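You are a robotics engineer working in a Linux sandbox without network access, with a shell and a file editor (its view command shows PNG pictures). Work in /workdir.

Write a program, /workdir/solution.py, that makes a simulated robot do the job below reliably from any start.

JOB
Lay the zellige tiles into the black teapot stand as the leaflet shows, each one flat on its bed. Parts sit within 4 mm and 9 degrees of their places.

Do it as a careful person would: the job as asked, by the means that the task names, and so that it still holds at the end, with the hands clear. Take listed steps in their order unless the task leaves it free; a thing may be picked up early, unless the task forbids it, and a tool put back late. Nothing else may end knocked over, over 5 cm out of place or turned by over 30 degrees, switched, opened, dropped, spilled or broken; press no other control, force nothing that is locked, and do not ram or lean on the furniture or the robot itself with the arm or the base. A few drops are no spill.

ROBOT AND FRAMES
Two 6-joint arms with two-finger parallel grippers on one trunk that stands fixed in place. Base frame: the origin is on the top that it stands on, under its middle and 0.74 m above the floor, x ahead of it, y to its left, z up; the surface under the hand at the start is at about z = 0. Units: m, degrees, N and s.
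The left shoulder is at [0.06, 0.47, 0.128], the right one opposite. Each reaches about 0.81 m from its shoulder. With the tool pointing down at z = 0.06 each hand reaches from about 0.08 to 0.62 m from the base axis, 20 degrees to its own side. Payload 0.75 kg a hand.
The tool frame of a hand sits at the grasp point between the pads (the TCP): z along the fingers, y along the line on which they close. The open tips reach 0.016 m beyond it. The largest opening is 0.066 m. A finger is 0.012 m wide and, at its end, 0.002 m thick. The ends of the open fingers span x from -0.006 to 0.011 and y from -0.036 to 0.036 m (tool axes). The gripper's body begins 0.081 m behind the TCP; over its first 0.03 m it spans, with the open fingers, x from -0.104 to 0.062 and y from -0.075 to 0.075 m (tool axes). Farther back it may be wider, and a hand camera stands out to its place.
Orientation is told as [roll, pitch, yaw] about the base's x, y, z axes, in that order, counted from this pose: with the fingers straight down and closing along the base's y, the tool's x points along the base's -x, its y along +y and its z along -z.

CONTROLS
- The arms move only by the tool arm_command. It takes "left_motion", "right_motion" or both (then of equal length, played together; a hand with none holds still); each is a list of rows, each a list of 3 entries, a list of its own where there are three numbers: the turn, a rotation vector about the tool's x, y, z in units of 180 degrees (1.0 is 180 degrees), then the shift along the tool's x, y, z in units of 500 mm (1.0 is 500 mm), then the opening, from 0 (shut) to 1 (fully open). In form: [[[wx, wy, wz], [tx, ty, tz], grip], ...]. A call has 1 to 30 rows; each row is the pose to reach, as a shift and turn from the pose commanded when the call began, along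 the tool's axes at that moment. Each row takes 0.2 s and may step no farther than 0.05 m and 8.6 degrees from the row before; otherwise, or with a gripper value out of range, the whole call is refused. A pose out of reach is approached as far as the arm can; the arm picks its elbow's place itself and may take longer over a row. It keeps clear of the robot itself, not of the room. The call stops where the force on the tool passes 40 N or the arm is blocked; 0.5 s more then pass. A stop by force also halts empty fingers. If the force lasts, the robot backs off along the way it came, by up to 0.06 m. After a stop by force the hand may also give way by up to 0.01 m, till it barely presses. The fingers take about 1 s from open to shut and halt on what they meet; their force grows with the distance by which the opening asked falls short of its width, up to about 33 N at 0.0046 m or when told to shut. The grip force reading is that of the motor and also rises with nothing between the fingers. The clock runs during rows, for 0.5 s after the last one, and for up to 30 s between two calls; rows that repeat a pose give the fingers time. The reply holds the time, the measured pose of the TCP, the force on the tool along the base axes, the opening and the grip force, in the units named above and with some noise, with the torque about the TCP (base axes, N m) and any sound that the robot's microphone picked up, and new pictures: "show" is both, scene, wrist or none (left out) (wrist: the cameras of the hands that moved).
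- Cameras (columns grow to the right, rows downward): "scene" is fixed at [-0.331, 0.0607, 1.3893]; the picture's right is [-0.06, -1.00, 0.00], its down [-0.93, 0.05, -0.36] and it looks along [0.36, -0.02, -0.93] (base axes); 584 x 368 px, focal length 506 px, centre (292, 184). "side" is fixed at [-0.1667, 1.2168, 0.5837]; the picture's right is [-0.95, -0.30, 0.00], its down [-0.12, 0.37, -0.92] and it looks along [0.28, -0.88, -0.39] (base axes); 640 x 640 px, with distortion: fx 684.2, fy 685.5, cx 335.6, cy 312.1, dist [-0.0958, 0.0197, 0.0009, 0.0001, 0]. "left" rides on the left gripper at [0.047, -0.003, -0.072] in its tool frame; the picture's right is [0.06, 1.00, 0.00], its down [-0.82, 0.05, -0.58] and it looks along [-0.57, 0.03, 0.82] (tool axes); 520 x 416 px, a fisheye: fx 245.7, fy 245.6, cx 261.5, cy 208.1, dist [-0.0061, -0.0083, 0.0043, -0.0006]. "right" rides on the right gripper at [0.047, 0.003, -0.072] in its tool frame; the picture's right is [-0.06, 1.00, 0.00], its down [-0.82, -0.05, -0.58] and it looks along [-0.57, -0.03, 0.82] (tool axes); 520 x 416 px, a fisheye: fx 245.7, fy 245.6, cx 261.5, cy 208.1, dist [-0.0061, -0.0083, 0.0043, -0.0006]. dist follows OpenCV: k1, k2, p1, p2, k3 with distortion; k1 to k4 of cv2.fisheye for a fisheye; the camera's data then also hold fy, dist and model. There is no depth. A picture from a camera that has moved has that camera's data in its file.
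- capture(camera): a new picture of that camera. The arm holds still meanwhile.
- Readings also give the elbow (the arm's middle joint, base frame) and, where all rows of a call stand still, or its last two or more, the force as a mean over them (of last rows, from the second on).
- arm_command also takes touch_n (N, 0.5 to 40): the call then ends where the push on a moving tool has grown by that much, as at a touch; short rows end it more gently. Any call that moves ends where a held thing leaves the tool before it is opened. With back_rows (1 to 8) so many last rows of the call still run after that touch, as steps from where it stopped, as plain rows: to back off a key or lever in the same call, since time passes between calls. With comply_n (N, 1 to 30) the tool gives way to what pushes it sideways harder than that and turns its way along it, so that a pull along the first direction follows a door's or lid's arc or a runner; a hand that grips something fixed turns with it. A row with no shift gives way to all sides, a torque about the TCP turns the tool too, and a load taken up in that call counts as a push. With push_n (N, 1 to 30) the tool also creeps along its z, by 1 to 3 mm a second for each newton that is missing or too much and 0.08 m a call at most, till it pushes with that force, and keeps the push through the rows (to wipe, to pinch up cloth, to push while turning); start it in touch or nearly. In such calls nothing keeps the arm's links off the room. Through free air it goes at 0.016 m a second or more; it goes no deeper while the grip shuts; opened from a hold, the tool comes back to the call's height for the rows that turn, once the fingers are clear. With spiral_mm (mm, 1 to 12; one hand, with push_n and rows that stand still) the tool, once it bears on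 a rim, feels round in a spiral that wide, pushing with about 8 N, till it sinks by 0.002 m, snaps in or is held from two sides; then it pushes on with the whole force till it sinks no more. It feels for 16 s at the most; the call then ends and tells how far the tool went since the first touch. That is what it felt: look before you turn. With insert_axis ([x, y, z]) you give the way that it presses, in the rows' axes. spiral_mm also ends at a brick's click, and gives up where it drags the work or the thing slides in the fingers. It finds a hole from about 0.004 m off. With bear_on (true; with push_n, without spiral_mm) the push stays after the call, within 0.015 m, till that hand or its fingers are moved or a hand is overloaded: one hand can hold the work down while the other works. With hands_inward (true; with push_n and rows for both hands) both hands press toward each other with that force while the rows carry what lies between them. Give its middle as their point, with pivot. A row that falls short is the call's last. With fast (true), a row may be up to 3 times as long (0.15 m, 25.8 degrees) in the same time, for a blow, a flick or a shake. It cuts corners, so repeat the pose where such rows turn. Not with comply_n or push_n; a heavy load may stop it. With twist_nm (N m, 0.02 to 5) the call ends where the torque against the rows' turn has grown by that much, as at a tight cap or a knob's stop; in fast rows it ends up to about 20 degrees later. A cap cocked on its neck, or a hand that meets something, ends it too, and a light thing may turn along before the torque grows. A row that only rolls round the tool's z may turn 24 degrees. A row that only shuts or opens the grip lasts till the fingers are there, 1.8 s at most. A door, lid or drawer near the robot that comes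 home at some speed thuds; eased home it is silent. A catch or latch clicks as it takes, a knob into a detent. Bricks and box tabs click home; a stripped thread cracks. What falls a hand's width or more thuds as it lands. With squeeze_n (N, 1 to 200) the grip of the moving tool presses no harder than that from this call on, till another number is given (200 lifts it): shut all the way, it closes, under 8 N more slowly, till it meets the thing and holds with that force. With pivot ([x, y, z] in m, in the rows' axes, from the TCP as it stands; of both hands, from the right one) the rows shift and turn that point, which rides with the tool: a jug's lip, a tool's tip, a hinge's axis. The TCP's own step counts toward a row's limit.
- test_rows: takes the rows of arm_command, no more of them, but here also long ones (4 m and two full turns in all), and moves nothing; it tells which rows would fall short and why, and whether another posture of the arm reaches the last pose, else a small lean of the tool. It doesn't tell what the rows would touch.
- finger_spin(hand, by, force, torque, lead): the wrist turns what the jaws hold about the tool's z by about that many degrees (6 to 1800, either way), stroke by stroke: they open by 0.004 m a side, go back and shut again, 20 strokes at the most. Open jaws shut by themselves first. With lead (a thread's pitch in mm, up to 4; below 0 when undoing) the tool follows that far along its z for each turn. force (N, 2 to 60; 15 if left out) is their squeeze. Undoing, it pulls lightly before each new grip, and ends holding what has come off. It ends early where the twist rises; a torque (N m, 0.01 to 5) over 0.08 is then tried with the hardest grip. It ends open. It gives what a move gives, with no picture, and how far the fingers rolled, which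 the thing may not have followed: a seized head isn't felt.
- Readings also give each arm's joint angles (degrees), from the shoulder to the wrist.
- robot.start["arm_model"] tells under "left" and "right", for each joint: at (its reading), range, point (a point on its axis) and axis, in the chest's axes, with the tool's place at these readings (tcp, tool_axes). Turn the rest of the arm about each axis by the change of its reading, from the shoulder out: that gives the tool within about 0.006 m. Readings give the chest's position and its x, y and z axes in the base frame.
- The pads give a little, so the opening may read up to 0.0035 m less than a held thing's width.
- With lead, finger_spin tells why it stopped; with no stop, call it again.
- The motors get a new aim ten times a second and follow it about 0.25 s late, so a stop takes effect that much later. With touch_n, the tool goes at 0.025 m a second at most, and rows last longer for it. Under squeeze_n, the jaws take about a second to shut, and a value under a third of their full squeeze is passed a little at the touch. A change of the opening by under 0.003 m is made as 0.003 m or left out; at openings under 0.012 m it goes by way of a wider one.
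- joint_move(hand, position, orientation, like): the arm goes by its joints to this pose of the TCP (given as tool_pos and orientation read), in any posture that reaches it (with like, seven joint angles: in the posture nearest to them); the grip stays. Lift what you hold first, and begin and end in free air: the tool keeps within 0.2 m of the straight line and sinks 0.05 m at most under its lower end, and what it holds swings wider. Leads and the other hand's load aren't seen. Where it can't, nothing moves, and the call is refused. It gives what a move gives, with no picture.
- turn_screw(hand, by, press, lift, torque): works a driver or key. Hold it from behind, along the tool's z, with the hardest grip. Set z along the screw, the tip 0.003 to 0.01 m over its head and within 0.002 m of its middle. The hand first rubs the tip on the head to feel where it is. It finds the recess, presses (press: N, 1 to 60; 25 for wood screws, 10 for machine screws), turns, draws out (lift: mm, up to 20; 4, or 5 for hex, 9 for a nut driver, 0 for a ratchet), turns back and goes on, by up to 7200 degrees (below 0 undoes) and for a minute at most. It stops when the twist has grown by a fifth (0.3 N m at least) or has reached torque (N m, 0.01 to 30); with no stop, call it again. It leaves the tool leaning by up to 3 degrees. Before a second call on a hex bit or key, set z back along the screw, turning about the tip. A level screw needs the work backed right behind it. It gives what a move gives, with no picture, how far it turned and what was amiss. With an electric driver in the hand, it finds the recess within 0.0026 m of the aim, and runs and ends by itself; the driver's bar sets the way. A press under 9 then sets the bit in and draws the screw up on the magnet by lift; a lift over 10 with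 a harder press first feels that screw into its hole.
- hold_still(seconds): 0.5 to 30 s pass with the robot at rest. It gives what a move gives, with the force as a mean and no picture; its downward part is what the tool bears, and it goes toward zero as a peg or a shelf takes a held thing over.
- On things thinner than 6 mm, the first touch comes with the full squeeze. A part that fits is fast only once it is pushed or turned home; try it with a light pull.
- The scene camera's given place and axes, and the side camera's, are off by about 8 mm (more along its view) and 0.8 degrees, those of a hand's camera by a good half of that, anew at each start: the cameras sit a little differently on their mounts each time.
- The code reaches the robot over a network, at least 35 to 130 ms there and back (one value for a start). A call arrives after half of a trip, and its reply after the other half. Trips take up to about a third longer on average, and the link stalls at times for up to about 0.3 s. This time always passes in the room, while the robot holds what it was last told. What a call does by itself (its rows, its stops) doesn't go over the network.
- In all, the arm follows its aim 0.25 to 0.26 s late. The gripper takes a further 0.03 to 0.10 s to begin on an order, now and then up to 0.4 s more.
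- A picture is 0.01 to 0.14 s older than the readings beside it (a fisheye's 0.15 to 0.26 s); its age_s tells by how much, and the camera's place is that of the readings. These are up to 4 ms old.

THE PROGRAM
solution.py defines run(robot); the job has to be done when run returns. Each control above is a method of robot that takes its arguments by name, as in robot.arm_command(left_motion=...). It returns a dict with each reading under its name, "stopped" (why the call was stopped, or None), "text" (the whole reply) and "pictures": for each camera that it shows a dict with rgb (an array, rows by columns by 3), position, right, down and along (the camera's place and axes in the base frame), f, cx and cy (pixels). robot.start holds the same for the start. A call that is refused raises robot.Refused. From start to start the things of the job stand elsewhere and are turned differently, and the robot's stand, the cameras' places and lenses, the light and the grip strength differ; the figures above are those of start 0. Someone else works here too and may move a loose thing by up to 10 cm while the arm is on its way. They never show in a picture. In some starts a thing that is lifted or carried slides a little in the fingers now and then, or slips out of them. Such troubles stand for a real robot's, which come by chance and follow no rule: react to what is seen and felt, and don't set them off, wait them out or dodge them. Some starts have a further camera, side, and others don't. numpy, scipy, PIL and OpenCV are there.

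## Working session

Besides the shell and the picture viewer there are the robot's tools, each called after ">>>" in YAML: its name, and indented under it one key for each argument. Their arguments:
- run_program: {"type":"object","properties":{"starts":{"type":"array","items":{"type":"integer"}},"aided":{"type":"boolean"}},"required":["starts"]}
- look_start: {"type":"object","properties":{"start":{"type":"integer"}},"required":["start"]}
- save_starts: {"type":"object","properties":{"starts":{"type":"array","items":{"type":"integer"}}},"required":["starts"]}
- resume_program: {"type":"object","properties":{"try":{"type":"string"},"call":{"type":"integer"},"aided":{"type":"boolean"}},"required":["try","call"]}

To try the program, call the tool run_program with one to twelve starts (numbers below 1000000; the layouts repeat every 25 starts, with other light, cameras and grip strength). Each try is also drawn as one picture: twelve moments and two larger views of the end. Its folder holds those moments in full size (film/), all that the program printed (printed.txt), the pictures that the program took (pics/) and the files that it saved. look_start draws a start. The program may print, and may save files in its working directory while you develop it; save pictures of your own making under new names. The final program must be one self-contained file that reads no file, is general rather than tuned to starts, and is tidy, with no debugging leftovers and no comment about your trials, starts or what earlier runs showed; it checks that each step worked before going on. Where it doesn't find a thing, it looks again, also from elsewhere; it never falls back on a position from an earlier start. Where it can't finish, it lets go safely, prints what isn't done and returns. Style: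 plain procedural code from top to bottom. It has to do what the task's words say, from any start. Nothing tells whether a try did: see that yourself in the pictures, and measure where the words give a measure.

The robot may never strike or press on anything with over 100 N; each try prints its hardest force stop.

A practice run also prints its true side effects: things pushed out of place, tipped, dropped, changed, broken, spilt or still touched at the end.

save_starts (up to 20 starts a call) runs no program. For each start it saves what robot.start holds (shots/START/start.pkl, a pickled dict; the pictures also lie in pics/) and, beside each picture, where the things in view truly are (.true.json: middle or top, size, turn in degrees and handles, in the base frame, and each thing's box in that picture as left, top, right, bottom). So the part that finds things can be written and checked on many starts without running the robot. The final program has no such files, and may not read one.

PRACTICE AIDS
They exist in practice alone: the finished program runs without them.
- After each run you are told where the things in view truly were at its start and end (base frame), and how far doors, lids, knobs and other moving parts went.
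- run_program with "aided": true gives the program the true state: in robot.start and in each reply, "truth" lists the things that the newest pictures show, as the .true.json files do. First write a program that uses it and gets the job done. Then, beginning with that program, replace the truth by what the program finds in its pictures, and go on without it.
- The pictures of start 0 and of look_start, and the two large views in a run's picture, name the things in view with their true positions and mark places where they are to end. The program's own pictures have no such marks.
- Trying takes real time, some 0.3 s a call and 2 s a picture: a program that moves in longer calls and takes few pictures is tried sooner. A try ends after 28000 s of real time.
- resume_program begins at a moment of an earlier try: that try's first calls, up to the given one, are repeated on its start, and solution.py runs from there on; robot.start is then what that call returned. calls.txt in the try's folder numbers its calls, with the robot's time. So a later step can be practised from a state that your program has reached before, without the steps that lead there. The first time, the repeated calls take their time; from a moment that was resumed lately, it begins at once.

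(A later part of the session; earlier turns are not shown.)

```bash
cd /workdir; sed -n 620,1180p solution.py
```

```text
    for used in itertools.product((0, 1), repeat=6):
        step = np.linalg.lstsq(J * used, error, rcond=None)[0] * used
        options.append((np.sum((error - J @ step) ** 2) + np.dot(used, (2.2, 1.5, 1.5, 2.0, 1.0, 1.2)), step))
    return arm.q + min(options, key=lambda option: option[0])[1]


def nudge(arm, goal):
    far = np.linalg.norm(pose_error(tool_pose(arm), goal)[:3]) > 15 * MM
    q, step = (joints_for(arm, goal), 10 * MM) if far else (fine_joints(arm, goal), 5 * MM)
    aims = rows_between(arm, arm.aim, aim_for(arm, q), step)
    play(arm, aims + aims[-1:])


def is_near(T, goal, across, up):
    error = pose_error(T, goal)
    sizes = np.hypot(*error[:2]), abs(error[2]), np.hypot(*error[3:5]), abs(error[5])
    return np.all(np.less(sizes, (across, up, 1.6 * DEG, across / 0.04)))


def settle(arm, goal, across, up, nudges=12):
    """Nudges the tool until it is that near to the goal, with limits that widen a little each time; gives the error left."""
    for slack in 1 + 0.06 * np.arange(nudges):
        if is_near(tool_pose(arm), goal, slack * across, slack * up):
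            break
        nudge(arm, goal)
    error = pose_error(tool_pose(arm), goal)
    if np.hypot(*error[:2]) > across + 4 * MM or abs(error[2]) > up + 10 * MM or np.linalg.norm(error[3:]) > 8 * DEG:
        raise Setback(f"the {arm.name} hand does not get to its place")
    return error


# ---------------------------------------------------------------- keeping clear of the room

# Balls (x, y, z, radius) in the tool's frame: generous ones round the gripper, and those that the robot keeps off its own body.
GRIPPER = np.array([(-95, 0, -115, 40), (0, 55, -95, 35), (0, -55, -95, 35), (47, 0, -85, 27), (0, 0, -150, 45), (0, 0, -200, 45),
                    (0, 30, -50, 28), (0, -30, -50, 28), (0, 0, -10, 28)]) * MM
FINGER_BALLS = np.array([(-4, -1, -5, 11), (10, 11, -15, 6), (-19, 20, -46, 6)]) * MM
BODY_BALLS = np.array([(16, 65, -99, 14), (54, 0, -103, 19), (-82, 13, -92, 6), (0, 0, -200, 45)]) * MM
# The arms' feet and columns and the mast's foot and pole, as rounded blocks:
# x, y, half length, half width, top, corner radius, lean to the rear.
FIXTURES = np.array([(60, y, *block) for y in (470, -470) for block in ((110, 104, 106, 90, 0), (50, 50, 170, 40, 0))]
                    + [(0, 0, 52, 48, 63, 43, 0), (0, 0, 46, 12, 900, 12, 330)]) * MM
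CRUISE_Z = 58 * MM


def room_from_robot(T, opening):
    balls = np.concatenate([FINGER_BALLS + (0, opening / 2, 0, 0), BODY_BALLS])
    balls = np.concatenate([balls, balls * (1, -1, 1, 1)])
    x, y, z = apply(T, balls[:, :3]).T[..., None]
    middle_x, middle_y, half_x, half_y, top, corner, lean = FIXTURES.T
    beyond = np.array([np.abs(x + lean * z - middle_x) - half_x, np.abs(y - middle_y) - half_y])
    beside = np.hypot(*np.maximum(beyond + corner, 0)) - corner
    distance = np.hypot(np.maximum(beside, 0), np.maximum(z - top, 0)) + np.minimum(np.maximum(beside, z - top), 0)
    return np.min(distance.min(1) - balls[:, 3])


def room_from_things(world, T):
    """The gripper's room from the leaflet, and its body's from what lies on the table."""
    centres, radii = apply(T, GRIPPER[:, :3]), GRIPPER[:, 3]
    x, y, z = apply(inv(world.leaflet), centres).T
    sin, cos = np.sin(LEAFLET_LEAN), np.cos(LEAFLET_LEAN)
    beyond = np.c_[z * sin - x * cos, np.abs(y) - LEAFLET_WIDTH / 2, z - LEAFLET_HEIGHT * cos]
    # The table, the stand and the loose tiles count as drums: x, y, radius, top.
    drums = np.array([(0, 0, 9, 3 * MM), (*world.stand[:2, 3], STAND_RADIUS, TOP_Z)]
                     + [(*tile.pose[:2, 3], 35 * MM, 20 * MM) for tile in world.loose])
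    beside, above = np.linalg.norm(centres[:4, None, :2] - drums[:, :2], axis=-1) - drums[:, 2], centres[:4, 2:] - drums[:, 3]
    body = np.hypot(np.maximum(beside, 0), np.maximum(above, 0)).min(1) - radii[:4]
    return min(np.min(np.linalg.norm(np.maximum(beyond, 0), axis=1) - radii), 2 * body.min())


def clearance(world, T, opening=FULL_OPENING):
    """The room that the gripper has; below zero it is too near to something."""
    return min(room_from_things(world, T), room_from_robot(T, opening) + 6 * MM)


def travel(world, arm, goal):
    """Swings the hand to a pose above the things on the table, drawn in on the way where it would come close to something."""
    def drawn_in(q):
        T = forward(arm, q + arm.offsets)
        middle = joints_for(arm, pointing_down(*(arm.shoulder[:2] + (0.3, 0)), max(tips_of(T)[2], CRUISE_Z), 0))
        return np.r_[q[0], middle[1:5], q[5]]

    def risk(aims):
        poses = [forward(arm, q + arm.offsets) for q in [first, *aims]]
        rooms = np.array([(room_from_things(world, T), tips_of(T)[2] - CRUISE_Z + 14 * MM) for T in poses])
        if np.any(rooms.min(0) < np.minimum(rooms[[0, -1]].min(0), 10 * MM) - 4 * MM):
            return np.inf
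        return sum(0.01 + max(0, 1 - clearance(world, T, arm.grip * FULL_OPENING) / (25 * MM)) ** 3 for T in poses)

    first, last = arm.aim, aim_for(arm, joints_for(arm, goal))
    if len(rows_between(arm, first, last, 36 * MM)) > 30:
        travel(world, arm, forward(arm, drawn_in((first + last) / 2) + arm.offsets))
        first = arm.aim
    vias = ([], [drawn_in(first)], [drawn_in(last)], [drawn_in((first + last) / 2)], [drawn_in(first), drawn_in(last)])
    routes = [[q for a, b in zip([first, *via], [*via, last]) for q in rows_between(arm, a, b, 36 * MM)] for via in vias]
    for cost, aims in sorted(((risk(aims), aims) for aims in routes), key=lambda option: option[0]):
        if cost < np.inf and is_allowed(arm, aims):
            return play(arm, aims)
    raise NoWay(f"the {arm.name} arm has no clear way")


def views_from(world, arm, goals):
    """Takes a picture, with the fingers open, from each of the poses that the hand has a clear way to."""
    for goal in goals:
        if not arm.load:
            arm.grip = 1.0
        with contextlib.suppress(NoWay):
            travel(world, arm, goal)
            yield look(arm)


def rise(arm, height=CRUISE_Z):
    """Lifts the hand straight up until the fingertips are at least that high."""
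    here = tool_pose(arm)
    if tips_of(here)[2] < height - 4 * MM:
        nudge(arm, shifted(here, z=height - tips_of(here)[2]))


def resting_pose(arm):
    return pointing_down(0.3, 0.46 * arm.side, 0.24, 0)


def send_to_rest(world, arm):
    if gap(tool_pose(arm), resting_pose(arm)) > 30 * MM:
        rise(arm)
        travel(world, arm, resting_pose(arm))


def call_up(world, arm, height=CRUISE_Z):
    """Sends the other arm to rest, so that this one has the table to itself, and lifts this one's hand to travel."""
    for other in world.arms:
        if other is not arm:
            send_to_rest(world, other)
    rise(arm, height)


def nearest_arm(world, spot):
    return min(world.arms, key=lambda arm: np.linalg.norm(spot - arm.shoulder[:2]))


def bearing_of(arm, spot):
    return np.arctan2(*(spot - arm.shoulder[:2])[::-1])


def safely(world, arm, T):
    """The pose, drawn toward the shoulder as far as it takes for the arm to get there safely."""
    for pull in [*np.arange(0, 0.4, 0.02), *np.arange(0, -0.2, -0.02)]:
        pose = shifted(T, *polar(-pull, bearing_of(arm, T[:2, 3])))
        if in_range(arm, shifted(pose, z=10 * MM)) and clearance(world, pose) > 30 * MM:
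            return pose
    return resting_pose(arm)


def facing(world, arm, target, height, turn, pitch=0.0):
    """A pose from which the hand's camera faces a point on the table."""
    yaw = bearing_of(arm, target) + turn
    place = target - polar((height + 0.06) * np.tan(40 * DEG - pitch) - 0.044, yaw)
    return safely(world, arm, pointing_down(*place, height, yaw, pitch))


# ---------------------------------------------------------------- finding the stand, and the arms' errors from it

RIM_MARKS = np.concatenate([at_height(polar(r, np.arange(8) * EIGHTH), RIM_Z) for r in (0.06, 0.1)])
# Height of the fingertips, turn and pitch of the hand for the looks at the stand.
STAND_LOOKS = [(0.2, 0, 0), (0.1, 60, 0), (0.16, -60, 10), (0.24, 0, -15), (0.08, -10, 0), (0.12, -100, -10)]


def find_mounts(world):
    for arm in world.arms:
        fits = []
        for shift in ((0, 0, 0), (0.03, -0.05 * arm.side, -0.05), (0.04, 0.05 * arm.side, -0.1)):
            jump(arm, joints_for(arm, shifted(resting_pose(arm), *shift)))
            set_opening(arm, FULL_OPENING)
            look(arm)
            fits.append(find_mount(arm.reply["pictures"][arm.name], arm.mount, arm.opening))
            if fits[-1][1] > 0.85:
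                break
        arm.mount = max(fits, key=lambda fit: fit[1])[0]


def fit_offsets(world, sightings):
    """The joints' offsets and the stand's place that explain all sightings; gives each one's miss in pixels."""
    def misses(x):
        stand = start @ flat(x[12], x[13], 0, x[14])
        result = []
        for arm, q, view, seen_at in sightings:
            camera = forward(arm, q + (x[:6] if arm is world.arms[0] else x[6:12])) @ arm.mount
            seen, expected = (project(view, apply(pose, RIM_MARKS)) for pose in (seen_at, view.pose @ inv(camera) @ stand))
            result.append((expected - seen)[is_clear(view, seen)].ravel())
        return result

    start, spread = world.stand, np.r_[[3 * DEG] * 12, 0.05, 0.05, 1]
    guess = np.r_[world.arms[0].offsets, world.arms[1].offsets, 0, 0, 0]
    x = least_squares(lambda x: np.concatenate(misses(x) + [x / spread]), guess, loss="soft_l1", x_scale=0.01).x
    world.arms[0].offsets, world.arms[1].offsets, world.stand = x[:6], x[6:12], start @ flat(x[12], x[13], 0, x[14])
    return [np.sqrt(np.mean(miss ** 2)) for miss in misses(x)]


def calibrate(world):
    """Looks at the empty stand from several sides with each hand; tells whether all looks agree."""
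    sightings, misses = [], [np.inf]
    for arm in world.arms:
        call_up(world, arm)
        goals = (facing(world, arm, world.stand[:2, 3], z, turn * DEG * arm.side, pitch * DEG) for z, turn, pitch in STAND_LOOKS)
        for view in views_from(world, arm, goals):
            fit = lock_on_stand(view, seek_stand(view, world.stand[:2, 3], (0.12, 0.12)), [])
            if fit.share < 0.6 or fit.count < 150:
                continue
            if not sightings:
                world.stand = level(fit.pose, 0)
            eighths = round((yaw_of(world.stand) - yaw_of(fit.pose)) / EIGHTH)
            sightings.append((arm, arm.q, view, fit.pose @ flat(0, 0, 0, eighths * EIGHTH)))
            misses = fit_offsets(world, sightings)
    while max(misses) > 2 and len(sightings) > 9:
        del sightings[np.argmax(misses)]
        misses = fit_offsets(world, sightings)
    return max(misses) < 2.5 and all(sum(sighting[0] is arm for sighting in sightings) >= 3 for arm in world.arms)


def set_up(world):
    """Finds the cameras' mounts, the leaflet, the stand and the joints' offsets."""
    for arm in world.arms:
        rise(arm, 0.15)
    find_mounts(world)
    for arm in world.arms:
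        jump(arm, joints_for(arm, resting_pose(arm)))
    picture = world.robot.capture(camera="scene")["pictures"]["scene"]
    view = make_view(picture, given_pose(picture))
    world.stand = seen_from_above = seek_stand(view, (0.3, 0), (0.18, 0.28))
    world.leaflet = seek_leaflet(view)
    if not calibrate(world):
        raise Setback("the teapot stand could not be located")
    error = world.stand[:2, 3] - seen_from_above[:2, 3]
    world.leaflet = shifted(world.leaflet, *error * (np.linalg.norm(error) < 45 * MM))
    world.stand = flat(*world.stand[:2, 3], 0, wrap(yaw_of(world.stand), EIGHTH))
    world.ready = True


# ---------------------------------------------------------------- finding the loose tiles

CELL = 1.5 * MM
# Where the fingertips go for a survey (x, y on the arm's own side) and how the hand turns, in two rounds.
SURVEYS = [[(0.28, 0.1, -90), (0.28, 0.31, -90), (0.28, 0.52, -90)],
           [(0.4, 0.25, 0), (0.14, 0.2, -160), (0.42, 0.5, 20), (0.22, 0.56, 150), (0.25, 0.0, -60)]]


def glazes(rgb, seen):
    """Which cells of a map have the colour of each kind of tile, which are bright as with glare, and which show wood."""
    r, g, b = np.moveaxis(np.log(rgb + 8), -1, 0)
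    usual = np.median(rgb[seen & (b - r <= np.percentile((b - r)[seen], 60))], 0)
    filled = np.where((seen & (rgb[..., 0] > 0.45 * usual[0]))[..., None], rgb, usual).astype(np.uint8)
    wood = np.log(cv2.resize(cv2.medianBlur(filled[::4, ::4].copy(), 15), rgb.shape[1::-1]) + 8.0)
    more_r, more_g, more_b = np.moveaxis(np.log(rgb + 8) - wood, -1, 0)
    greener, paler = more_g - (more_r + more_b) / 2, more_b - more_r
    masks = {"star": (greener > 0.11) & (paler < -0.1) & (more_r > 0),
             "blue": (b - g > 0.1) & (more_b > -0.3),
             "green": (greener > 0.11) & (paler > 0.3) & (more_g > -0.6)}
    masks["white"] = (more_b > 0.42) & (paler > 0.12) & ~masks["blue"] & ~masks["green"]
    bright, bare = more_g > 0.27, (np.abs(paler) < 0.22) & (np.abs(greener) < 0.12)
    return {kind: mask & seen for kind, mask in masks.items()}, bright & seen, bare & seen


def stencil(kind, yaw, side_shift):
    """Plus where a map shows a tile's glaze, top and side, and minus in a band around that."""
    inside = np.zeros((57, 57), np.uint8)
    outline = outline_at(kind, flat(0, 0, 0, yaw))
    for share in (-0.5, 0, 0.5):
        cv2.fillPoly(inside, [np.round(((outline + share * side_shift) / CELL + 28) * 8).astype(np.int32)], 1, shift=3)
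    band = cv2.dilate(inside, cv2.getStructuringElement(cv2.MORPH_ELLIPSE, (7, 7))) - inside
    return ((inside - 1.0 * band) / inside.sum()).astype(np.float32)


def fit_tile(view, kind, pose, spread, reaches):
    return fit_pose([view], lambda _, eye: tile_edges(kind, eye), pose, spread, reaches)


def fit_lying(view, kind, pose, slack, height_slack=1.5 * MM):
    """Fits a tile that lies flat, from a pose that may be off by the slack."""
    reach = max(slack * view.focal[0] / np.linalg.norm(pose[:3, 3] - view.pose[:3, 3]), 2.5)
    spread = [2 * slack, 2 * slack, height_slack, 0.5 * DEG, 0.5 * DEG, 10 * DEG]
    return fit_tile(view, kind, pose, spread, np.geomspace(reach, 1.5, 4))


def spot_tiles(view, z, centre, half, allowed):
    """The tiles that lie with their tops at a height, in a window and there only where allowed(places) says so."""
    rgb, seen, places = top_view(view, centre, (half, half), CELL, z)
    masks, bright, wood = glazes(rgb, seen)
    eye, tiles, open_ground = view.pose[:3, 3], [], allowed(places)
    for kind, coloured in masks.items():
        area = cv2.contourArea((OUTLINE[kind] / CELL).astype(np.float32))
        mask = coloured if kind == "white" else coloured | bright & (cv2.dilate(np.uint8(coloured), np.ones((25, 25))) > 0)
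        votes = np.pad(np.float32(2.0 * mask - seen), 60)
        _, labels, boxes, middles = cv2.connectedComponentsWithStats(np.uint8(mask & open_ground))
        for (left, top, width, height, size), middle, colour in zip(boxes, middles, np.bincount(labels[coloured & open_ground])):
            if colour < 0.2 * area or not 0.5 * area < size < 4 * area:
                continue
            side_shift = (eye[:2] - places[int(middle[1]), int(middle[0])]) * GLAZE / (eye[2] - z)
            window = votes[top + 32:top + height + 88, left + 32:left + width + 88].copy()
            yaws = np.arange(0, SYMMETRY[kind], 7.5 * DEG)
            stencils = [stencil(kind, yaw, side_shift) for yaw in yaws]
            for _ in range(int(size / area / 1.8) + 1):
                scores = np.array([cv2.matchTemplate(window, s, cv2.TM_CCORR) for s in stencils])
                turn, row, col = np.unravel_index(np.argmax(scores), scores.shape)
                window[row:row + 57, col:col + 57][stencils[turn] > 0] = -1
                if scores.max() < 0.7:
                    break
                place = places[top + row, left + col] - side_shift / 2
                flips = (0, np.pi) if SYMMETRY[kind] > np.pi else (0,)
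                fit = best_fit(fit_lying(view, kind, flat(*place, z, yaws[turn] + flip), 3 * MM) for flip in flips)
                around = np.abs(np.linalg.norm(places[::3, ::3] - place, axis=-1) - 40 * MM) < 5 * MM
                if fit.share > 0.55 and fit.count > 30 and wood[::3, ::3][around].sum() > 0.3 * seen[::3, ::3][around].sum():
                    tiles.append(SimpleNamespace(kind=kind, pose=fit.pose, seen_from=np.linalg.norm(fit.pose[:3, 3] - eye)))
    return tiles


def cover_leaflet(world, view):
    half = LEAFLET_WIDTH / 2 + 10 * MM
    cover(view, apply(world.leaflet, leaflet_points([half, half, -half, -half], [0, LEAFLET_HEIGHT, LEAFLET_HEIGHT, 0])), 1)


def is_workable(places):
    """Which places are on the table, beside the robot's own feet and within the reach of an arm."""
    from_shoulder = np.min([np.linalg.norm(places - shoulder[:2], axis=-1) for shoulder in SHOULDERS.values()], 0)
    beside_robot = (from_shoulder > 0.105) & (np.linalg.norm(places, axis=-1) > 65 * MM)
    return beside_robot & (from_shoulder < 0.72) & (np.abs(places[..., 0] - 0.27) < 0.45) & (np.abs(places[..., 1]) < 0.78)


def note_tiles(world, view):
    """Brings the list of loose tiles up to date with a picture."""
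    def in_reach(places):
        near = np.linalg.norm(places - eye[:2], axis=-1) < 1.15 * eye[2]
        return near & is_workable(places) & (np.linalg.norm(places - world.stand[:2, 3], axis=-1) > STAND_RADIUS)

    eye = view.pose[:3, 3]
    cover_leaflet(world, view)
    found = [tile for tile in spot_tiles(view, THICK, eye[:2], 1.2 * eye[2], in_reach)
             if np.linalg.norm(outline_at(tile.kind, tile.pose) - world.stand[:2, 3], axis=1).min() > STAND_RADIUS + 4 * MM]
    for tile in found:
        same = [old for old in world.loose if gap(old.pose, tile.pose) < (25 if old.kind == tile.kind else 12) * MM]
        if all(tile.seen_from < 1.3 * old.seen_from for old in same):
            world.loose = [old for old in world.loose if not any(old is other for other in same)] + [tile]
    return found


def forget(world, tile):
    world.loose = [other for other in world.loose if other is not tile]


def free_slots(world, kind):
    return [slot for slot in SLOTS[kind] if slot not in world.laid]


def unaccounted(world, kind):
    """How many tiles of a kind are neither laid nor known to lie on the table."""
    return len(free_slots(world, kind)) - sum(tile.kind == kind for tile in world.loose)


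def missing_kinds(world):
    return [kind for kind in SLOTS if unaccounted(world, kind) > 0]


def survey(world):
    """Looks over the table until every tile is known; gives the pictures."""
    views = []
    for stops in SURVEYS:
        for arm in sorted(world.arms, key=lambda arm: -gap(tool_pose(arm), resting_pose(arm))):
            for x, y, yaw in stops:
                goal = pointing_down(x, y * arm.side, 0.28, yaw * DEG * arm.side)
                if missing_kinds(world) and in_range(arm, goal) and clearance(world, goal) > 20 * MM:
                    call_up(world, arm)
                    for view in views_from(world, arm, [goal]):
                        note_tiles(world, view)
                        views.append(view)
    return views


# ---------------------------------------------------------------- choosing tile, arm, grip and slot

# Grips as (turn of the hand, width, place along the tile, depth below its top). The fingers take the star by two notches and
# the others by two parallel sides; a diamond high up, because its neighbours leave no room for a finger.
PETAL_GRIPS = [(yaw, 21.9 * MM, -2 * MM, 9 * MM) for yaw in (0, np.pi)]
GRIPS = {"star": [((k + 0.5) * EIGHTH, 49.7 * MM, 0, 10 * MM) for k in range(8)], "blue": PETAL_GRIPS, "green": PETAL_GRIPS,
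         "white": [(k * EIGHTH / 2, 19.8 * MM, 0, 6 * MM) for k in (1, -1, 7, -7)]}
# Grips by the two ends, which only serve to fetch a tile out of a tight spot.
END_GRIPS = {kind: [(yaw, np.ptp(outline[:, 0]), 0, 9 * MM) for yaw in (np.pi / 2, -np.pi / 2) if kind != "star"]
             for kind, outline in OUTLINE.items()}
# Pitch and lean of the hand, for tiles that it cannot take from straight above.
PITCHES, LEANS = np.array([0, -10, 10, -22, 22, -32, 32]) * DEG, np.array([0, -10, 10, -20, 20]) * DEG
TILTS = sorted(itertools.product(PITCHES, LEANS), key=np.linalg.norm)
HOVER, FINGER_ROOM, RELEASE_ROOM = 42 * MM, 7.5 * MM, 6 * MM
# The cost, counted like strain, of setting a tile down on the way to take it anew.
DETOUR = 7


def grip_pose(grip, pitch=0.0, lean=0.0):
    """The tool's pose in the frame of the tile that it takes."""
    yaw, _, along, depth = grip
    x, y = polar(-depth / 2 * np.tan(pitch), yaw)
    return pointing_down(along + x, y, 3 * MM * abs(np.sin(pitch)) - depth, yaw, pitch, lean)


def strain(world, arm, T, width):
    """How awkward it is for the arm to work at a pose and just above it; infinite where it cannot."""
    above = shifted(T, z=HOVER if tips_of(T)[2] < THICK else 30 * MM)
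    if not (in_range(arm, above) and in_range(arm, T)):
        return np.inf
    opening, q = min(width + 2 * FINGER_ROOM, FULL_OPENING), joints_for(arm, above)
    room = min(clearance(world, T, opening), clearance(world, above, opening))
    if room < 0:
        return np.inf
    failures = sum(6 * np.exp(-np.sum(turn_of(inv(T) @ old) ** 2) / (15 * DEG) ** 2)
                   for other, old in world.failed if other is arm and np.linalg.norm(tips_of(old) - tips_of(T)) < 15 * MM)
    return failures + 12 * max(0, 1 - room / (24 * MM)) ** 2 + max(0, 1.5 - q[2] / (25 * DEG)) + 0.4 * (q[5] / np.pi) ** 2


def crowding(world, tile, T, width):
    """How much the stand and the other tiles are in the way of the open fingers."""
    reach = width / 2 + FINGER_ROOM + 3.5 * MM
    fingers = apply(T, [FINGERTIPS + (x, y, 0) for x in (-5 * MM, 5 * MM) for y in (-reach, reach)])
    others = [other for other in world.loose if other is not tile and gap(other.pose, T) < 0.1]
    rooms = [-cv2.pointPolygonTest(np.float32(OUTLINE[other.kind]), tuple(point[:2]), True)
             for other in others for point in apply(inv(other.pose), fingers)]
    rooms += list(np.linalg.norm(fingers[:, :2] - world.stand[:2, 3], axis=1) - STAND_RADIUS - 5 * MM)
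    return 8 * np.clip(1 - min(rooms) / (6 * MM), 0, 3)


def best_slot(world, arm, kind, in_tile, width):
    """The free slot that the arm serves best with the tool at this pose in the tile's frame: strain, slot, turn of the tile."""
    return min((strain(world, arm, world.stand @ slot_pose(slot) @ flat(0, 0, 0, turn) @ in_tile, width), slot, turn)
               for slot in free_slots(world, kind) for turn in np.arange(0, 2 * np.pi - 0.01, SYMMETRY[kind]))


def slant_of(in_tile):
    """How far the tool is from pointing straight down at a tile's top."""
    return np.pi - tilt_of(in_tile)


def release_pose(load, limit):
    """The tool's pose for letting go of a tile at the origin, as near to flat as a limit on the tool's slant allows."""
    in_tile = inv(load.pose)
    axis = np.cross(in_tile[:3, 2], (0, 0, -1))
    T = frame(turn=max(slant_of(in_tile) - limit, 0) * axis / (np.linalg.norm(axis) + 1e-9)) @ in_tile
    corners = apply(T @ load.pose, corners_of(load.kind))
    fingers = apply(T, finger_points(load.width + 2 * RELEASE_ROOM))
    return shifted(T, *-corners.mean(0)[:2], -min(corners[:, 2].min(), fingers[:, 2].min() - 2 * MM))


def best_stopover(world, arm, release):
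    """The tool's pose at a free place on the table from which one of the arms can take the held tile on to a slot."""
    kind, turned = arm.load.kind, yaw_of(release @ arm.load.pose)
    onward = [(other, grip_pose(grip), grip[1], min(best_slot(world, other, kind, grip_pose(grip), grip[1])[0], 20))
              for other in world.arms for grip in GRIPS[kind][:4]]
    best = (np.inf, None)
    for x, y in itertools.product(np.arange(0.08, 0.52, 0.03), np.arange(-0.54, 0.55, 0.03)):
        place = flat(x, y, THICK, 0)
        room = min([gap(place, world.stand) - 0.085] + [gap(place, tile.pose) for tile in world.loose])
        for yaw in np.arange(8) * EIGHTH:
            T, pose = flat(x, y, 0, yaw) @ release, flat(x, y, THICK, yaw + turned)
            cost = gap(place, tool_pose(arm)) + gap(place, world.stand)
            cost += 40 * max(0, 0.085 - room) + 15 * slant_of(release) * abs(x - 0.32)
            if room > 62 * MM and cost < best[0]:
                cost += strain(world, arm, T, arm.load.width)
                if cost < best[0]:
                    cost += min(last + min(strain(world, other, pose @ grip, width), 20) for other, grip, width, last in onward)
                    best = min(best, (cost, T), key=lambda option: option[0])
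    return best[1]


def plan(world, kind):
    """The easiest next tile of a kind, with the arm and the grip to take it by, and whether it can go straight to a slot."""
    best = None
    for (pitch, lean), arm, grip in itertools.product(TILTS, world.arms, GRIPS[kind] + END_GRIPS[kind]):
        by_ends, in_tile, onward = grip not in GRIPS[kind], grip_pose(grip, pitch, lean), None
        for tile in (tile for tile in world.loose if tile.kind == kind and not (by_ends and lean)):
            cost = 8 * abs(pitch) + 25 * abs(lean) + 3 * by_ends + gap(tool_pose(arm), tile.pose)
            if best is None or cost < best.cost:
                cost += strain(world, arm, tile.pose @ in_tile, grip[1])
            if cost < (best.cost if best else np.inf):
                if onward is None and (by_ends or lean or abs(pitch) > 12 * DEG):
                    onward = DETOUR
                elif onward is None:
                    onward = min(best_slot(world, arm, kind, in_tile, grip[1])[0] + 6 * abs(pitch), DETOUR)
                cost += onward + crowding(world, tile, tile.pose @ in_tile, grip[1])
                if best is None or cost < best.cost:
                    best = SimpleNamespace(cost=cost, arm=arm, tile=tile, width=grip[1], depth=grip[3], in_tile=in_tile,
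                                           upright=grip_pose(grip, pitch), direct=onward < DETOUR)
    return best


# ---------------------------------------------------------------- checking the mosaic

def see_stand(world, view, expected, slack):
    """The stand's pose in a picture, when it is within the slack of where it is expected."""
    spread = [2 * slack, 2 * slack, 1.5 * MM, 0.7 * DEG, 0.7 * DEG, 2 * DEG]
    fit = fit_stand(view, list(world.laid.values()), expected, spread, np.geomspace(slack / (0.5 * MM), 1.5, 5))
    if fit.share < 0.42 or fit.count < 60:
        raise Setback("the stand is not where it was")
    return fit.pose


def from_stand(view, stand):
    """A copy of the view with its camera told in the stand's frame."""
    return SimpleNamespace(**{**vars(view), "pose": inv(stand) @ view.pose})


def error_in_slot(world, views, kind, slot, lenient=False):
    """A tile's pose in its slot's frame, by the edges that the rim and its neighbours leave in sight; None if none is there."""
    def edges_at(pose, eye):
        edges = tile_edges(kind, eye)
        return edges[in_sight(heights, apply(pose, edges[:, :3] + 0.7 * MM * edges[:, 6:9]) + (0, 0, 0.5 * MM), apply(pose, eye))]

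    heights, trust = height_map([tile for other, tile in world.laid.items() if other != slot]), min(len(views), 3)
    spread = [2.5 * MM, 2.5 * MM, 0.7 * MM * trust, DEG * trust, DEG * trust, 4 * DEG]
    fit = fit_pose(views, edges_at, slot_pose(slot), spread, (5, 3.5, 2.5, 1.5))
    # A diamond that has rolled over in its slot still shows many of the right edges.
    least_share = 0.5 if lenient else 0.7 if kind == "white" else 0.55
    return inv(slot_pose(slot)) @ fit.pose if fit.share > least_share and fit.count > 35 else None


def is_seated(kind, error):
    """Whether a tile with this pose in its slot's frame lies flat on the bed and in its place."""
    if error is None or error[2, 3] > 2.5 * MM or tilt_of(error) > 5 * DEG:
        return False
    return np.hypot(*error[:2, 3]) < 3.3 * MM and abs(wrap(yaw_of(error), SYMMETRY[kind])) < 8 * DEG


def look_at_stand(world, arm, turn):
    """A picture from above the stand, told in the stand's frame, or None; finds the stand anew if it has been moved."""
    middle, laid = world.stand[:2, 3], list(world.laid.values())
    goals = [safely(world, arm, pointing_down(*middle, z, bearing_of(arm, middle) + turn)) for z in (0.13, 0.25)]
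    for view in views_from(world, arm, goals):
        if arm.load:
            view = covered_by_tile(view, arm.load.kind, tool_pose(arm) @ arm.load.pose)
        fit = fit_stand(view, laid, world.stand, [10 * MM] * 3 + [2 * DEG] * 3, (9, 6, 4, 2.5, 1.5))
        if fit.share < 0.55:
            rough = seek_stand(view, middle, (0.15, 0.15)) @ flat(0, 0, 0, yaw_of(world.stand))
            anew = lock_on_stand(view, rough, laid)
            fit = anew if anew.count > 1.15 * fit.count else fit
        if fit.share > 0.45 and fit.count > 100:
            if gap(fit.pose, world.stand) > 5 * MM or abs(yaw_of(inv(world.stand) @ fit.pose)) > 3 * DEG:
                world.stand = level(fit.pose, 0)
            return from_stand(view, fit.pose)
    return None


def stand_views(world, arm, count):
    """So many pictures of the stand from different sides, or as many as can be had."""
    looks = (look_at_stand(world, arm, turn * DEG) for turn in (0, -110, 110, -55, 55))
    views = list(itertools.islice(filter(None, looks), count))
    if not views:
        raise Setback("the stand could not be found again")
    return views


def inspect(world):
    """Looks at the mosaic from three sides and strikes from the list of laid tiles those that are not seated."""
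    arm = nearest_arm(world, world.stand[:2, 3])
    call_up(world, arm)
    views = stand_views(world, arm, 3)
    for slot, (kind, _) in list(world.laid.items()):
        if not is_seated(kind, error_in_slot(world, views, kind, slot)):
```

```bash
cd /workdir; sed -n 1180,1480p solution.py
```

```text
        if not is_seated(kind, error_in_slot(world, views, kind, slot)):
            del world.laid[slot]
            world.handled_at[kind] = (world.stand @ slot_pose(slot))[:2, 3]
    world.doubtful = False


# ---------------------------------------------------------------- finding a tile that has fallen

# How much greener, paler and brighter than the wood each material looks from above, and by how much these vary (as logarithms).
LOOKS = {"wood": (0, 0, 0, 0.025, 0.09, 0.3), "clay": (-0.03, -0.05, 0.1, 0.03, 0.12, 0.25),
         "rim": (-0.04, 0.55, -0.4, 0.025, 0.1, 0.3), "bed": (-0.02, 0.48, -0.2, 0.03, 0.1, 0.3),
         "star": (0.33, -0.67, 0.27, 0.1, 0.22, 0.25), "blue": (-0.13, 1.28, -0.28, 0.045, 0.27, 0.25),
         "green": (0.41, 0.86, 0.05, 0.11, 0.18, 0.27), "white": (-0.01, 0.5, 0.6, 0.025, 0.09, 0.2)}
MATERIALS = list(LOOKS)
PIVOT = np.array([0, 0, -GLAZE / 2])


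def surface(kind, step):
    """Points all over a tile, with their normals times the area that each stands for."""
    points, normals = along_outline(OUTLINE[kind], step, step / 2)
    side = cv2.arcLength(np.float32(OUTLINE[kind]), True) / len(points)
    grid = np.array(list(itertools.product(np.arange(-10, 11) * step, np.arange(-9.5, 10) * step)))
    face = grid[[cv2.pointPolygonTest(np.float32(OUTLINE[kind]), tuple(point), False) > 0 for point in grid]]
    bands = np.array([(1.5, 3), (4.5, 3), (8.5, 5), (13.5, 5)]) * MM
    parts = [(at_height(points, -depth), normals * side * height) for depth, height in bands]
    parts += [(at_height(face, z), at_height(0 * face, up * step ** 2)) for z, up in ((0, 1), (-THICK, -1))]
    return [np.concatenate(part) for part in zip(*parts)]


def draw_known(world, eye, places):
    """The height and the material of the stand and the known tiles, as the eye sees them against a map of the table."""
    disc = polar(STAND_RADIUS, np.arange(60) * 6 * DEG)
    disc, recess = (apply(world.stand, at_height(outline, 0))[:, :2] for outline in (disc, RECESS))
    solids = [([disc, recess], 0, RIM_Z, "rim"), ([recess], BED_Z, BED_Z, "bed")]
    laid = [(kind, world.stand @ pose) for kind, pose in world.laid.values()]
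    for kind, pose in laid + [(tile.kind, tile.pose) for tile in world.loose]:
        outline, top = outline_at(kind, pose), pose[2, 3]
        solids += [([outline], top - THICK, top - GLAZE, "clay"), ([outline], top - GLAZE, top, kind)]
    layers = [(z, outlines, MATERIALS.index(material))
              for outlines, low, high, material in solids for z in np.linspace(low, high, 1 + round((high - low) / MM))]
    canvas, cell = np.zeros(places.shape, np.float32), places[0, 1, 0] - places[0, 0, 0]
    for z, outlines, material in sorted(layers, key=lambda layer: layer[0]):
        cells = [(on_table(eye, at_height(outline, z)) - places[0, 0]) / cell for outline in outlines]
        cv2.fillPoly(canvas, [np.round(8 * corners).astype(np.int32) for corners in cells], (z, material), shift=3)
    return canvas[..., 0], canvas[..., 1]


def relief(world, centre):
    """The height of the stand and the known tiles round a place, at 1 mm a cell."""
    across = np.arange(-90, 91) * MM
    eye, places = np.r_[centre[:2], 1000], np.stack(np.meshgrid(across, across), -1) + centre[:2]
    return SimpleNamespace(eye=eye, corner=places[0, 0], cell=MM, heights=draw_known(world, eye, places)[0])


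def on_table(eye, points):
    return eye[:2] + (points[..., :2] - eye[:2]) * eye[2] / (eye[2] - points[..., 2:])


def weigh(world, view, kind, centre, half, cell):
    """Maps of how much better than the known things a tile explains a picture: by its glaze or its clay, lit or in the shade."""
    def likeness(material, shade):
        mean = np.multiply(LOOKS[material][:3], (1 - 0.28 * shade, 1 - 0.28 * shade, 1)) - (0, 0, 0.68 * shade)
        spread = np.multiply(LOOKS[material][3:], (1, 1 + 0.4 * shade, 1 + 0.3 * shade))
        return -3.5 * np.log1p(np.sum(((colour - mean) / spread) ** 2, -1) / 4) - np.log(spread.prod())

    eye = view.pose[:3, 3]
    rgb, seen, places = top_view(view, centre, (half, half), cell, 0)
    heights, materials = draw_known(world, eye, places)
    wood = np.median(rgb[seen & (materials == 0)], 0)
    colour = np.log((rgb + 8) / (wood + 8)) @ np.array([(-0.5, -1, 0), (1, 0, 1), (-0.5, 1, 0)])
    nearby = np.ones((2 * round(2.5 * MM / cell) + 1,) * 2)
    known = np.max([np.where(cv2.dilate(np.uint8(materials == i), nearby), likeness(material, shade), -np.inf)
                    for i, material in enumerate(MATERIALS) for shade in (0, 1)], 0)
    gains = np.array([likeness(material, shade) - known for material in (kind, "clay") for shade in (0, 1)])
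    maps = np.float32(np.clip(gains / 3, -1, 1) * seen)
    return SimpleNamespace(eye=eye, corner=places[0, 0], cell=cell, maps=maps, heights=heights, seen=seen)


def map_cells(evidence, points):
    cells = (on_table(evidence.eye, points) - evidence.corner) / evidence.cell
    cells = np.clip(cells + 0.5, 0, len(evidence.heights) - 1).astype(int)
    return cells[..., 1], cells[..., 0]


def support(evidences, ground, model, turns, places):
    """For poses of a tile: the area of the pictures that speaks for each, and which share of its glaze they show."""
    points, areas = (np.einsum("nij,pj->npi", turns.as_matrix(), part) for part in (model[0] - PIVOT, model[1]))
    points += places[:, None]
    is_glaze = model[0][:, 2] > -GLAZE
    layer = np.where(is_glaze, 0, 2) + (areas[..., 2] < 0.5 * np.linalg.norm(model[1], axis=1))
    gains, in_view = 0, 0
    for evidence in evidences:
        cells, way = map_cells(evidence, points), evidence.eye - places
        shown = np.maximum(np.einsum("npi,ni->np", areas, way / np.linalg.norm(way, axis=1, keepdims=True)), 0)
        shown *= (points[..., 2] > evidence.heights[cells] - 1.5 * MM) * evidence.seen[cells]
        gains, in_view = gains + shown * evidence.maps[(layer, *cells)], in_view + shown
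    buried = (points[..., 2] < ground.heights[map_cells(ground, points)] - 2.5 * MM) @ np.linalg.norm(model[1], axis=1)
    off_a_face = np.abs(wrap(np.arccos(np.clip(turns.as_matrix()[:, 2, 2], -1, 1)), np.pi / 2))
    scores = gains.sum(1) * (1 - 0.25 * np.minimum(off_a_face, 20 * DEG)) - 3 * buried
    return scores, gains @ is_glaze / (in_view @ is_glaze + 1e-4)


def may_lie_at(world, places):
    """Where a fallen tile is worth seeking: at workable places, and not under the leaflet, whose paper looks like glaze."""
    x, y = np.moveaxis(apply(inv(world.leaflet), places)[..., :2], -1, 0)
    return is_workable(places[..., :2]) & ((x < -20 * MM) | (np.abs(y) > LEAFLET_WIDTH / 2 + 30 * MM))


def suspects(world, evidences, centre, half):
    """Places at which the pictures agree on glaze that no known tile accounts for, the likeliest first."""
    across = np.arange(-half, half, 3 * MM)
    places = np.stack(np.meshgrid(across + centre[0], across + centre[1], np.arange(3, 52, 4) * MM), -1)
    votes = np.zeros(places.shape[:-1])
    for evidence in evidences:
        glaze = cv2.GaussianBlur(np.maximum(evidence.maps[:2].max(0), 0), (0, 0), 3 * MM / evidence.cell)
        votes += glaze[map_cells(evidence, places)] ** 0.5
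    votes *= may_lie_at(world, places)
    while True:
        place = places[np.unravel_index(np.argmax(votes), votes.shape)]
        votes[np.linalg.norm(places[..., :2] - place[:2], axis=-1) < 30 * MM] = 0
        yield place


def fit_stray(world, evidences, kind, place):
    """Seeks a tile's pose near a place, however it may lie, by random guesses that narrow down."""
    random, model, ground = np.random.default_rng(0), surface(kind, 4 * MM), relief(world, place)
    ground.heights = cv2.erode(ground.heights, np.ones((5, 5)))
    any_way = Rotation.random(1500, random)
    turns = Rotation.concatenate([any_way, Rotation.from_rotvec(random.uniform(0, (0, 0, 2 * np.pi), (300, 3)))])
    places = place + random.normal(0, 4 * MM, (len(turns), 3))
    flips = Rotation.from_rotvec(np.pi * np.eye(20, 3))
    scores, shares = support(evidences, ground, model, turns, places)
    leaders = np.argsort(-scores)
    for size, kept in zip(np.geomspace(1, 0.1, 24), np.geomspace(40, 3, 24).astype(int)):
        brood = 600 // kept
        parents, varied = np.repeat(leaders[:kept], brood), np.arange(kept * brood) % brood > 0
        steps = random.normal(0, size, (len(parents), 6)) * (random.random((len(parents), 6)) < 0.6) * varied[:, None]
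        flip = flips[np.where(varied, random.integers(0, len(flips), len(parents)), -1)]
        turns = turns[parents] * flip * Rotation.from_rotvec(15 * DEG * steps[:, :3])
        places = places[parents] + 3.5 * MM * steps[:, 3:]
        scores, shares = support(evidences, ground, model, turns, places)
        leaders = np.arange(kept) * brood + scores.reshape(kept, brood).argmax(1)
        leaders = leaders[np.argsort(-scores[leaders])]
    best = leaders[0]
    pose = frame(places[best], turns[best].as_rotvec()) @ frame(-PIVOT)
    return SimpleNamespace(kind=kind, pose=pose, score=scores[best], share=shares[best])


# ---------------------------------------------------------------- taking and laying a tile

def is_holding(arm, width):
    return -4 * MM < arm.opening - width < 3.5 * MM


def close_on(job, goal):
    """Lowers the open fingers round the tile, shuts them and lifts it."""
    arm = job.arm
    settle(arm, shifted(goal, z=job.depth + 4 * MM), 2.5 * MM, 4.5 * MM)
    settle(arm, goal, 1.8 * MM, 0.7 * MM, 8)
    set_opening(arm, 0)
    if not is_holding(arm, job.width):
        raise Setback(f"the fingers did not close on the {job.tile.kind} tile")
    # The pads centre and square the tile, but leave the errors along them.
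    error = twist_of(frame(-FINGERTIPS) @ inv(tool_pose(arm)) @ goal @ frame(FINGERTIPS)) * (1, 0, 1, 0, 1, 0)
    held = frame(FINGERTIPS) @ frame(error[:3], error[3:]) @ frame(-FINGERTIPS) @ inv(job.upright)
    arm.load = SimpleNamespace(kind=job.tile.kind, width=job.width, gripped=held, pose=held)
    rise(arm, max(CRUISE_Z, tips_of(goal)[2] + 25 * MM))


def take(world, job):
    """Takes a tile from the table; tells whether it lay as expected."""
    arm, kind = job.arm, job.tile.kind
    call_up(world, arm)
    goal = job.tile.pose @ job.in_tile
    world.task, world.handled_at[kind] = (arm, goal), job.tile.pose[:2, 3]
    arm.grip = min((job.width + 2 * FINGER_ROOM) / FULL_OPENING, 1)
    travel(world, arm, shifted(goal, z=HOVER))
    forget(world, job.tile)
    found = note_tiles(world, look(arm))
    tile = next((tile for tile in found if tile.kind == kind and gap(tile.pose, job.tile.pose) < 15 * MM), None)
    if tile is None:
        raise Setback(f"the {kind} tile is not where it was")
    turn = wrap(yaw_of(tile.pose) - yaw_of(job.tile.pose), SYMMETRY[kind])
    if abs(turn) > 12 * DEG:
        return False
    pose = flat(*tile.pose[:3, 3], yaw_of(job.tile.pose) + turn)
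    goal = pose @ job.in_tile
    leeway = [shifted(goal, *polar(2.5 * MM, k * np.pi / 2), -4 * MM) for k in range(4)]
    if not can_reach(arm, [shifted(goal, z=20 * MM), goal, *leeway]):
        world.failed.append(world.task)
        return False
    forget(world, tile)
    settle(arm, shifted(goal, z=job.depth + 8 * MM), 2.5 * MM, 3 * MM)
    fit = fit_lying(look(arm), kind, pose, 2.5 * MM, 0.7 * MM)
    if fit.share < 0.45:
        raise Setback(f"the {kind} tile could not be made out")
    close_on(job, level(fit.pose, fit.pose[2, 3]) @ job.in_tile)
    return True


def see_held(view, arm):
    """Brings the tile's pose in the hand up to date, for it may have slid down."""
    load, tool = arm.load, tool_pose(arm)
    if not is_holding(arm, load.width):
        raise Setback(f"the {load.kind} tile left the fingers")
    options = []
    for sink in np.arange(-2, 5) * 1.5 * MM:
        start = shifted(tool @ load.gripped, z=-sink)
        fit = fit_tile(view, load.kind, start, [2 * MM, 2 * MM, 0.8 * MM, 0.7 * DEG, 0.7 * DEG, 2 * DEG], (5, 3.5, 2.5, 1.5))
        along = (fit.pose[:3, 3] - start[:3, 3]) @ tool[:3, 0]
        options.append((fit.count * np.exp(-(along / (3 * MM)) ** 2) * (0.78 if sink else 1), fit))
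    fit = max(options, key=lambda option: option[0])[1]
    if fit.share < 0.4:
        raise Setback(f"the {load.kind} tile sits badly in the fingers")
    load.pose = inv(tool) @ fit.pose


def let_go(arm, margin):
    """Opens the fingers and draws them back; a slanted hand far enough to be out from under the tile before it rises."""
    set_opening(arm, arm.load.width + 2 * margin)
    arm.load = None
    nudge(arm, tool_pose(arm) @ frame((0, 0, -12 * MM - 30 * MM * np.sin(slant_of(tool_pose(arm))))))
    rise(arm)


def put_down(world, arm):
    """Sets the held tile down on a free part of the table, as near to flat as the hand can."""
    load = arm.load
    steepest = np.clip(slant_of(inv(load.pose)) - 15 * DEG, 38 * DEG, 50 * DEG)
    for limit in np.repeat(np.arange(steepest, 0, -5 * DEG), 2):
        goal = best_stopover(world, arm, release_pose(load, limit))
        if goal is not None:
            world.task = (arm, goal)
            travel(world, arm, shifted(goal, z=HOVER + 6 * MM))
            if can_reach(arm, [shifted(goal, z=20 * MM), shifted(goal, z=-3 * MM)]):
                break
            world.failed.append(world.task)
    else:
        raise Setback(f"there is no room to put the {load.kind} tile down")
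    # A tile that has to tip over by itself is let go only once it surely touches the table.
    tilt = tilt_of(goal @ load.pose)
    settle(arm, shifted(goal, z=10 * MM), 6 * MM, 3 * MM, 4)
    settle(arm, shifted(goal, z=-5 * MM if tilt > 20 * DEG else 0.5 * MM), 6 * MM, 1.2 * MM, 4)
    world.handled_at[load.kind] = tips_of(goal)[:2]
    if tilt < 5 * DEG:
        world.loose.append(SimpleNamespace(kind=load.kind, pose=level(tool_pose(arm) @ load.pose, THICK), seen_from=1))
    let_go(arm, RELEASE_ROOM)


def lay(world, arm):
    """Lowers the held tile over the rim, slides it in between its neighbours, and lets it down on the bed."""
    def goal(bottom, outward=0.0, aside=0.0):
        return stand @ slot_pose(slot, outward, bottom) @ flat(0, aside, 0, turn) @ inv(load.pose)

    def look_again(slack):
        view = look(arm)
        see_held(view, arm)
        return see_stand(world, covered_by_tile(view, load.kind, tool_pose(arm) @ load.pose), stand, slack)

    load, stand = arm.load, world.stand
    cost, slot, turn = best_slot(world, arm, load.kind, inv(load.pose), load.width)
    if cost == np.inf:
        return put_down(world, arm)
    entry = {"star": 0, "white": 8 * MM}.get(load.kind, 5 * MM)
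    world.task = (arm, goal(BED_Z))
    travel(world, arm, goal(48 * MM, entry))
    stand = look_again(6 * MM)
    settle(arm, goal(39 * MM, entry), 2 * MM, 2.5 * MM)
    settle(arm, goal(29.7 * MM, entry), 2 * MM, 1.5 * MM, 8)
    stand = look_again(2.5 * MM)
    settle(arm, goal(29.3 * MM), 1.2 * MM, 1.5 * MM, 6)
    for outward, aside in np.array([(0, 0), (-1.2, 0), (-0.6, 1.2), (-0.6, -1.2), (1.2, 0)]) * MM:
        stand = look_again(2 * MM)
        settle(arm, goal(28.7 * MM, outward, aside), 0.7 * MM, 1.5 * MM, 8)
        if load.kind == "white":
            # The diamond falls the last bit, since the inner finger has to stay above the petals.
            lowest_tip = min(apply(inv(stand) @ goal(0), [TIP_FRONT, TIP_REAR])[:, 2])
            stops = [(max(TOP_Z + 1.2 * MM - lowest_tip, BED_Z + 0.7 * MM), 0.9 * MM)]
        else:
            stops = [(22.5 * MM, 2 * MM), (BED_Z + 0.7 * MM, 0.9 * MM)]
        if all(settle(arm, goal(bottom, outward, aside), 1.5 * MM, up, 3)[2] > -2.7 * MM for bottom, up in stops):
            break
        settle(arm, goal(29.3 * MM), 2 * MM, 1.5 * MM, 4)
    else:
        raise Setback(f"the {load.kind} tile does not go down into its slot")
    world.handled_at[load.kind] = (stand @ slot_pose(slot))[:2, 3]
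    let_go(arm, 6 * MM if load.kind == "star" else 3 * MM)
    arm.grip = 1.0
    view = look(arm)
    stand = see_stand(world, covered_by_tile(view, load.kind, stand @ slot_pose(slot)), stand, 3 * MM)
    if not is_seated(load.kind, error_in_slot(world, [from_stand(view, stand)], load.kind, slot)):
        raise Setback(f"the {load.kind} tile does not seem to be seated")
    world.laid[slot] = (load.kind, slot_pose(slot))
    world.doubtful = not any(free_slots(world, kind) for kind in SLOTS)


# ---------------------------------------------------------------- setting a fallen tile right

SEARCH_Z = 0.09
```

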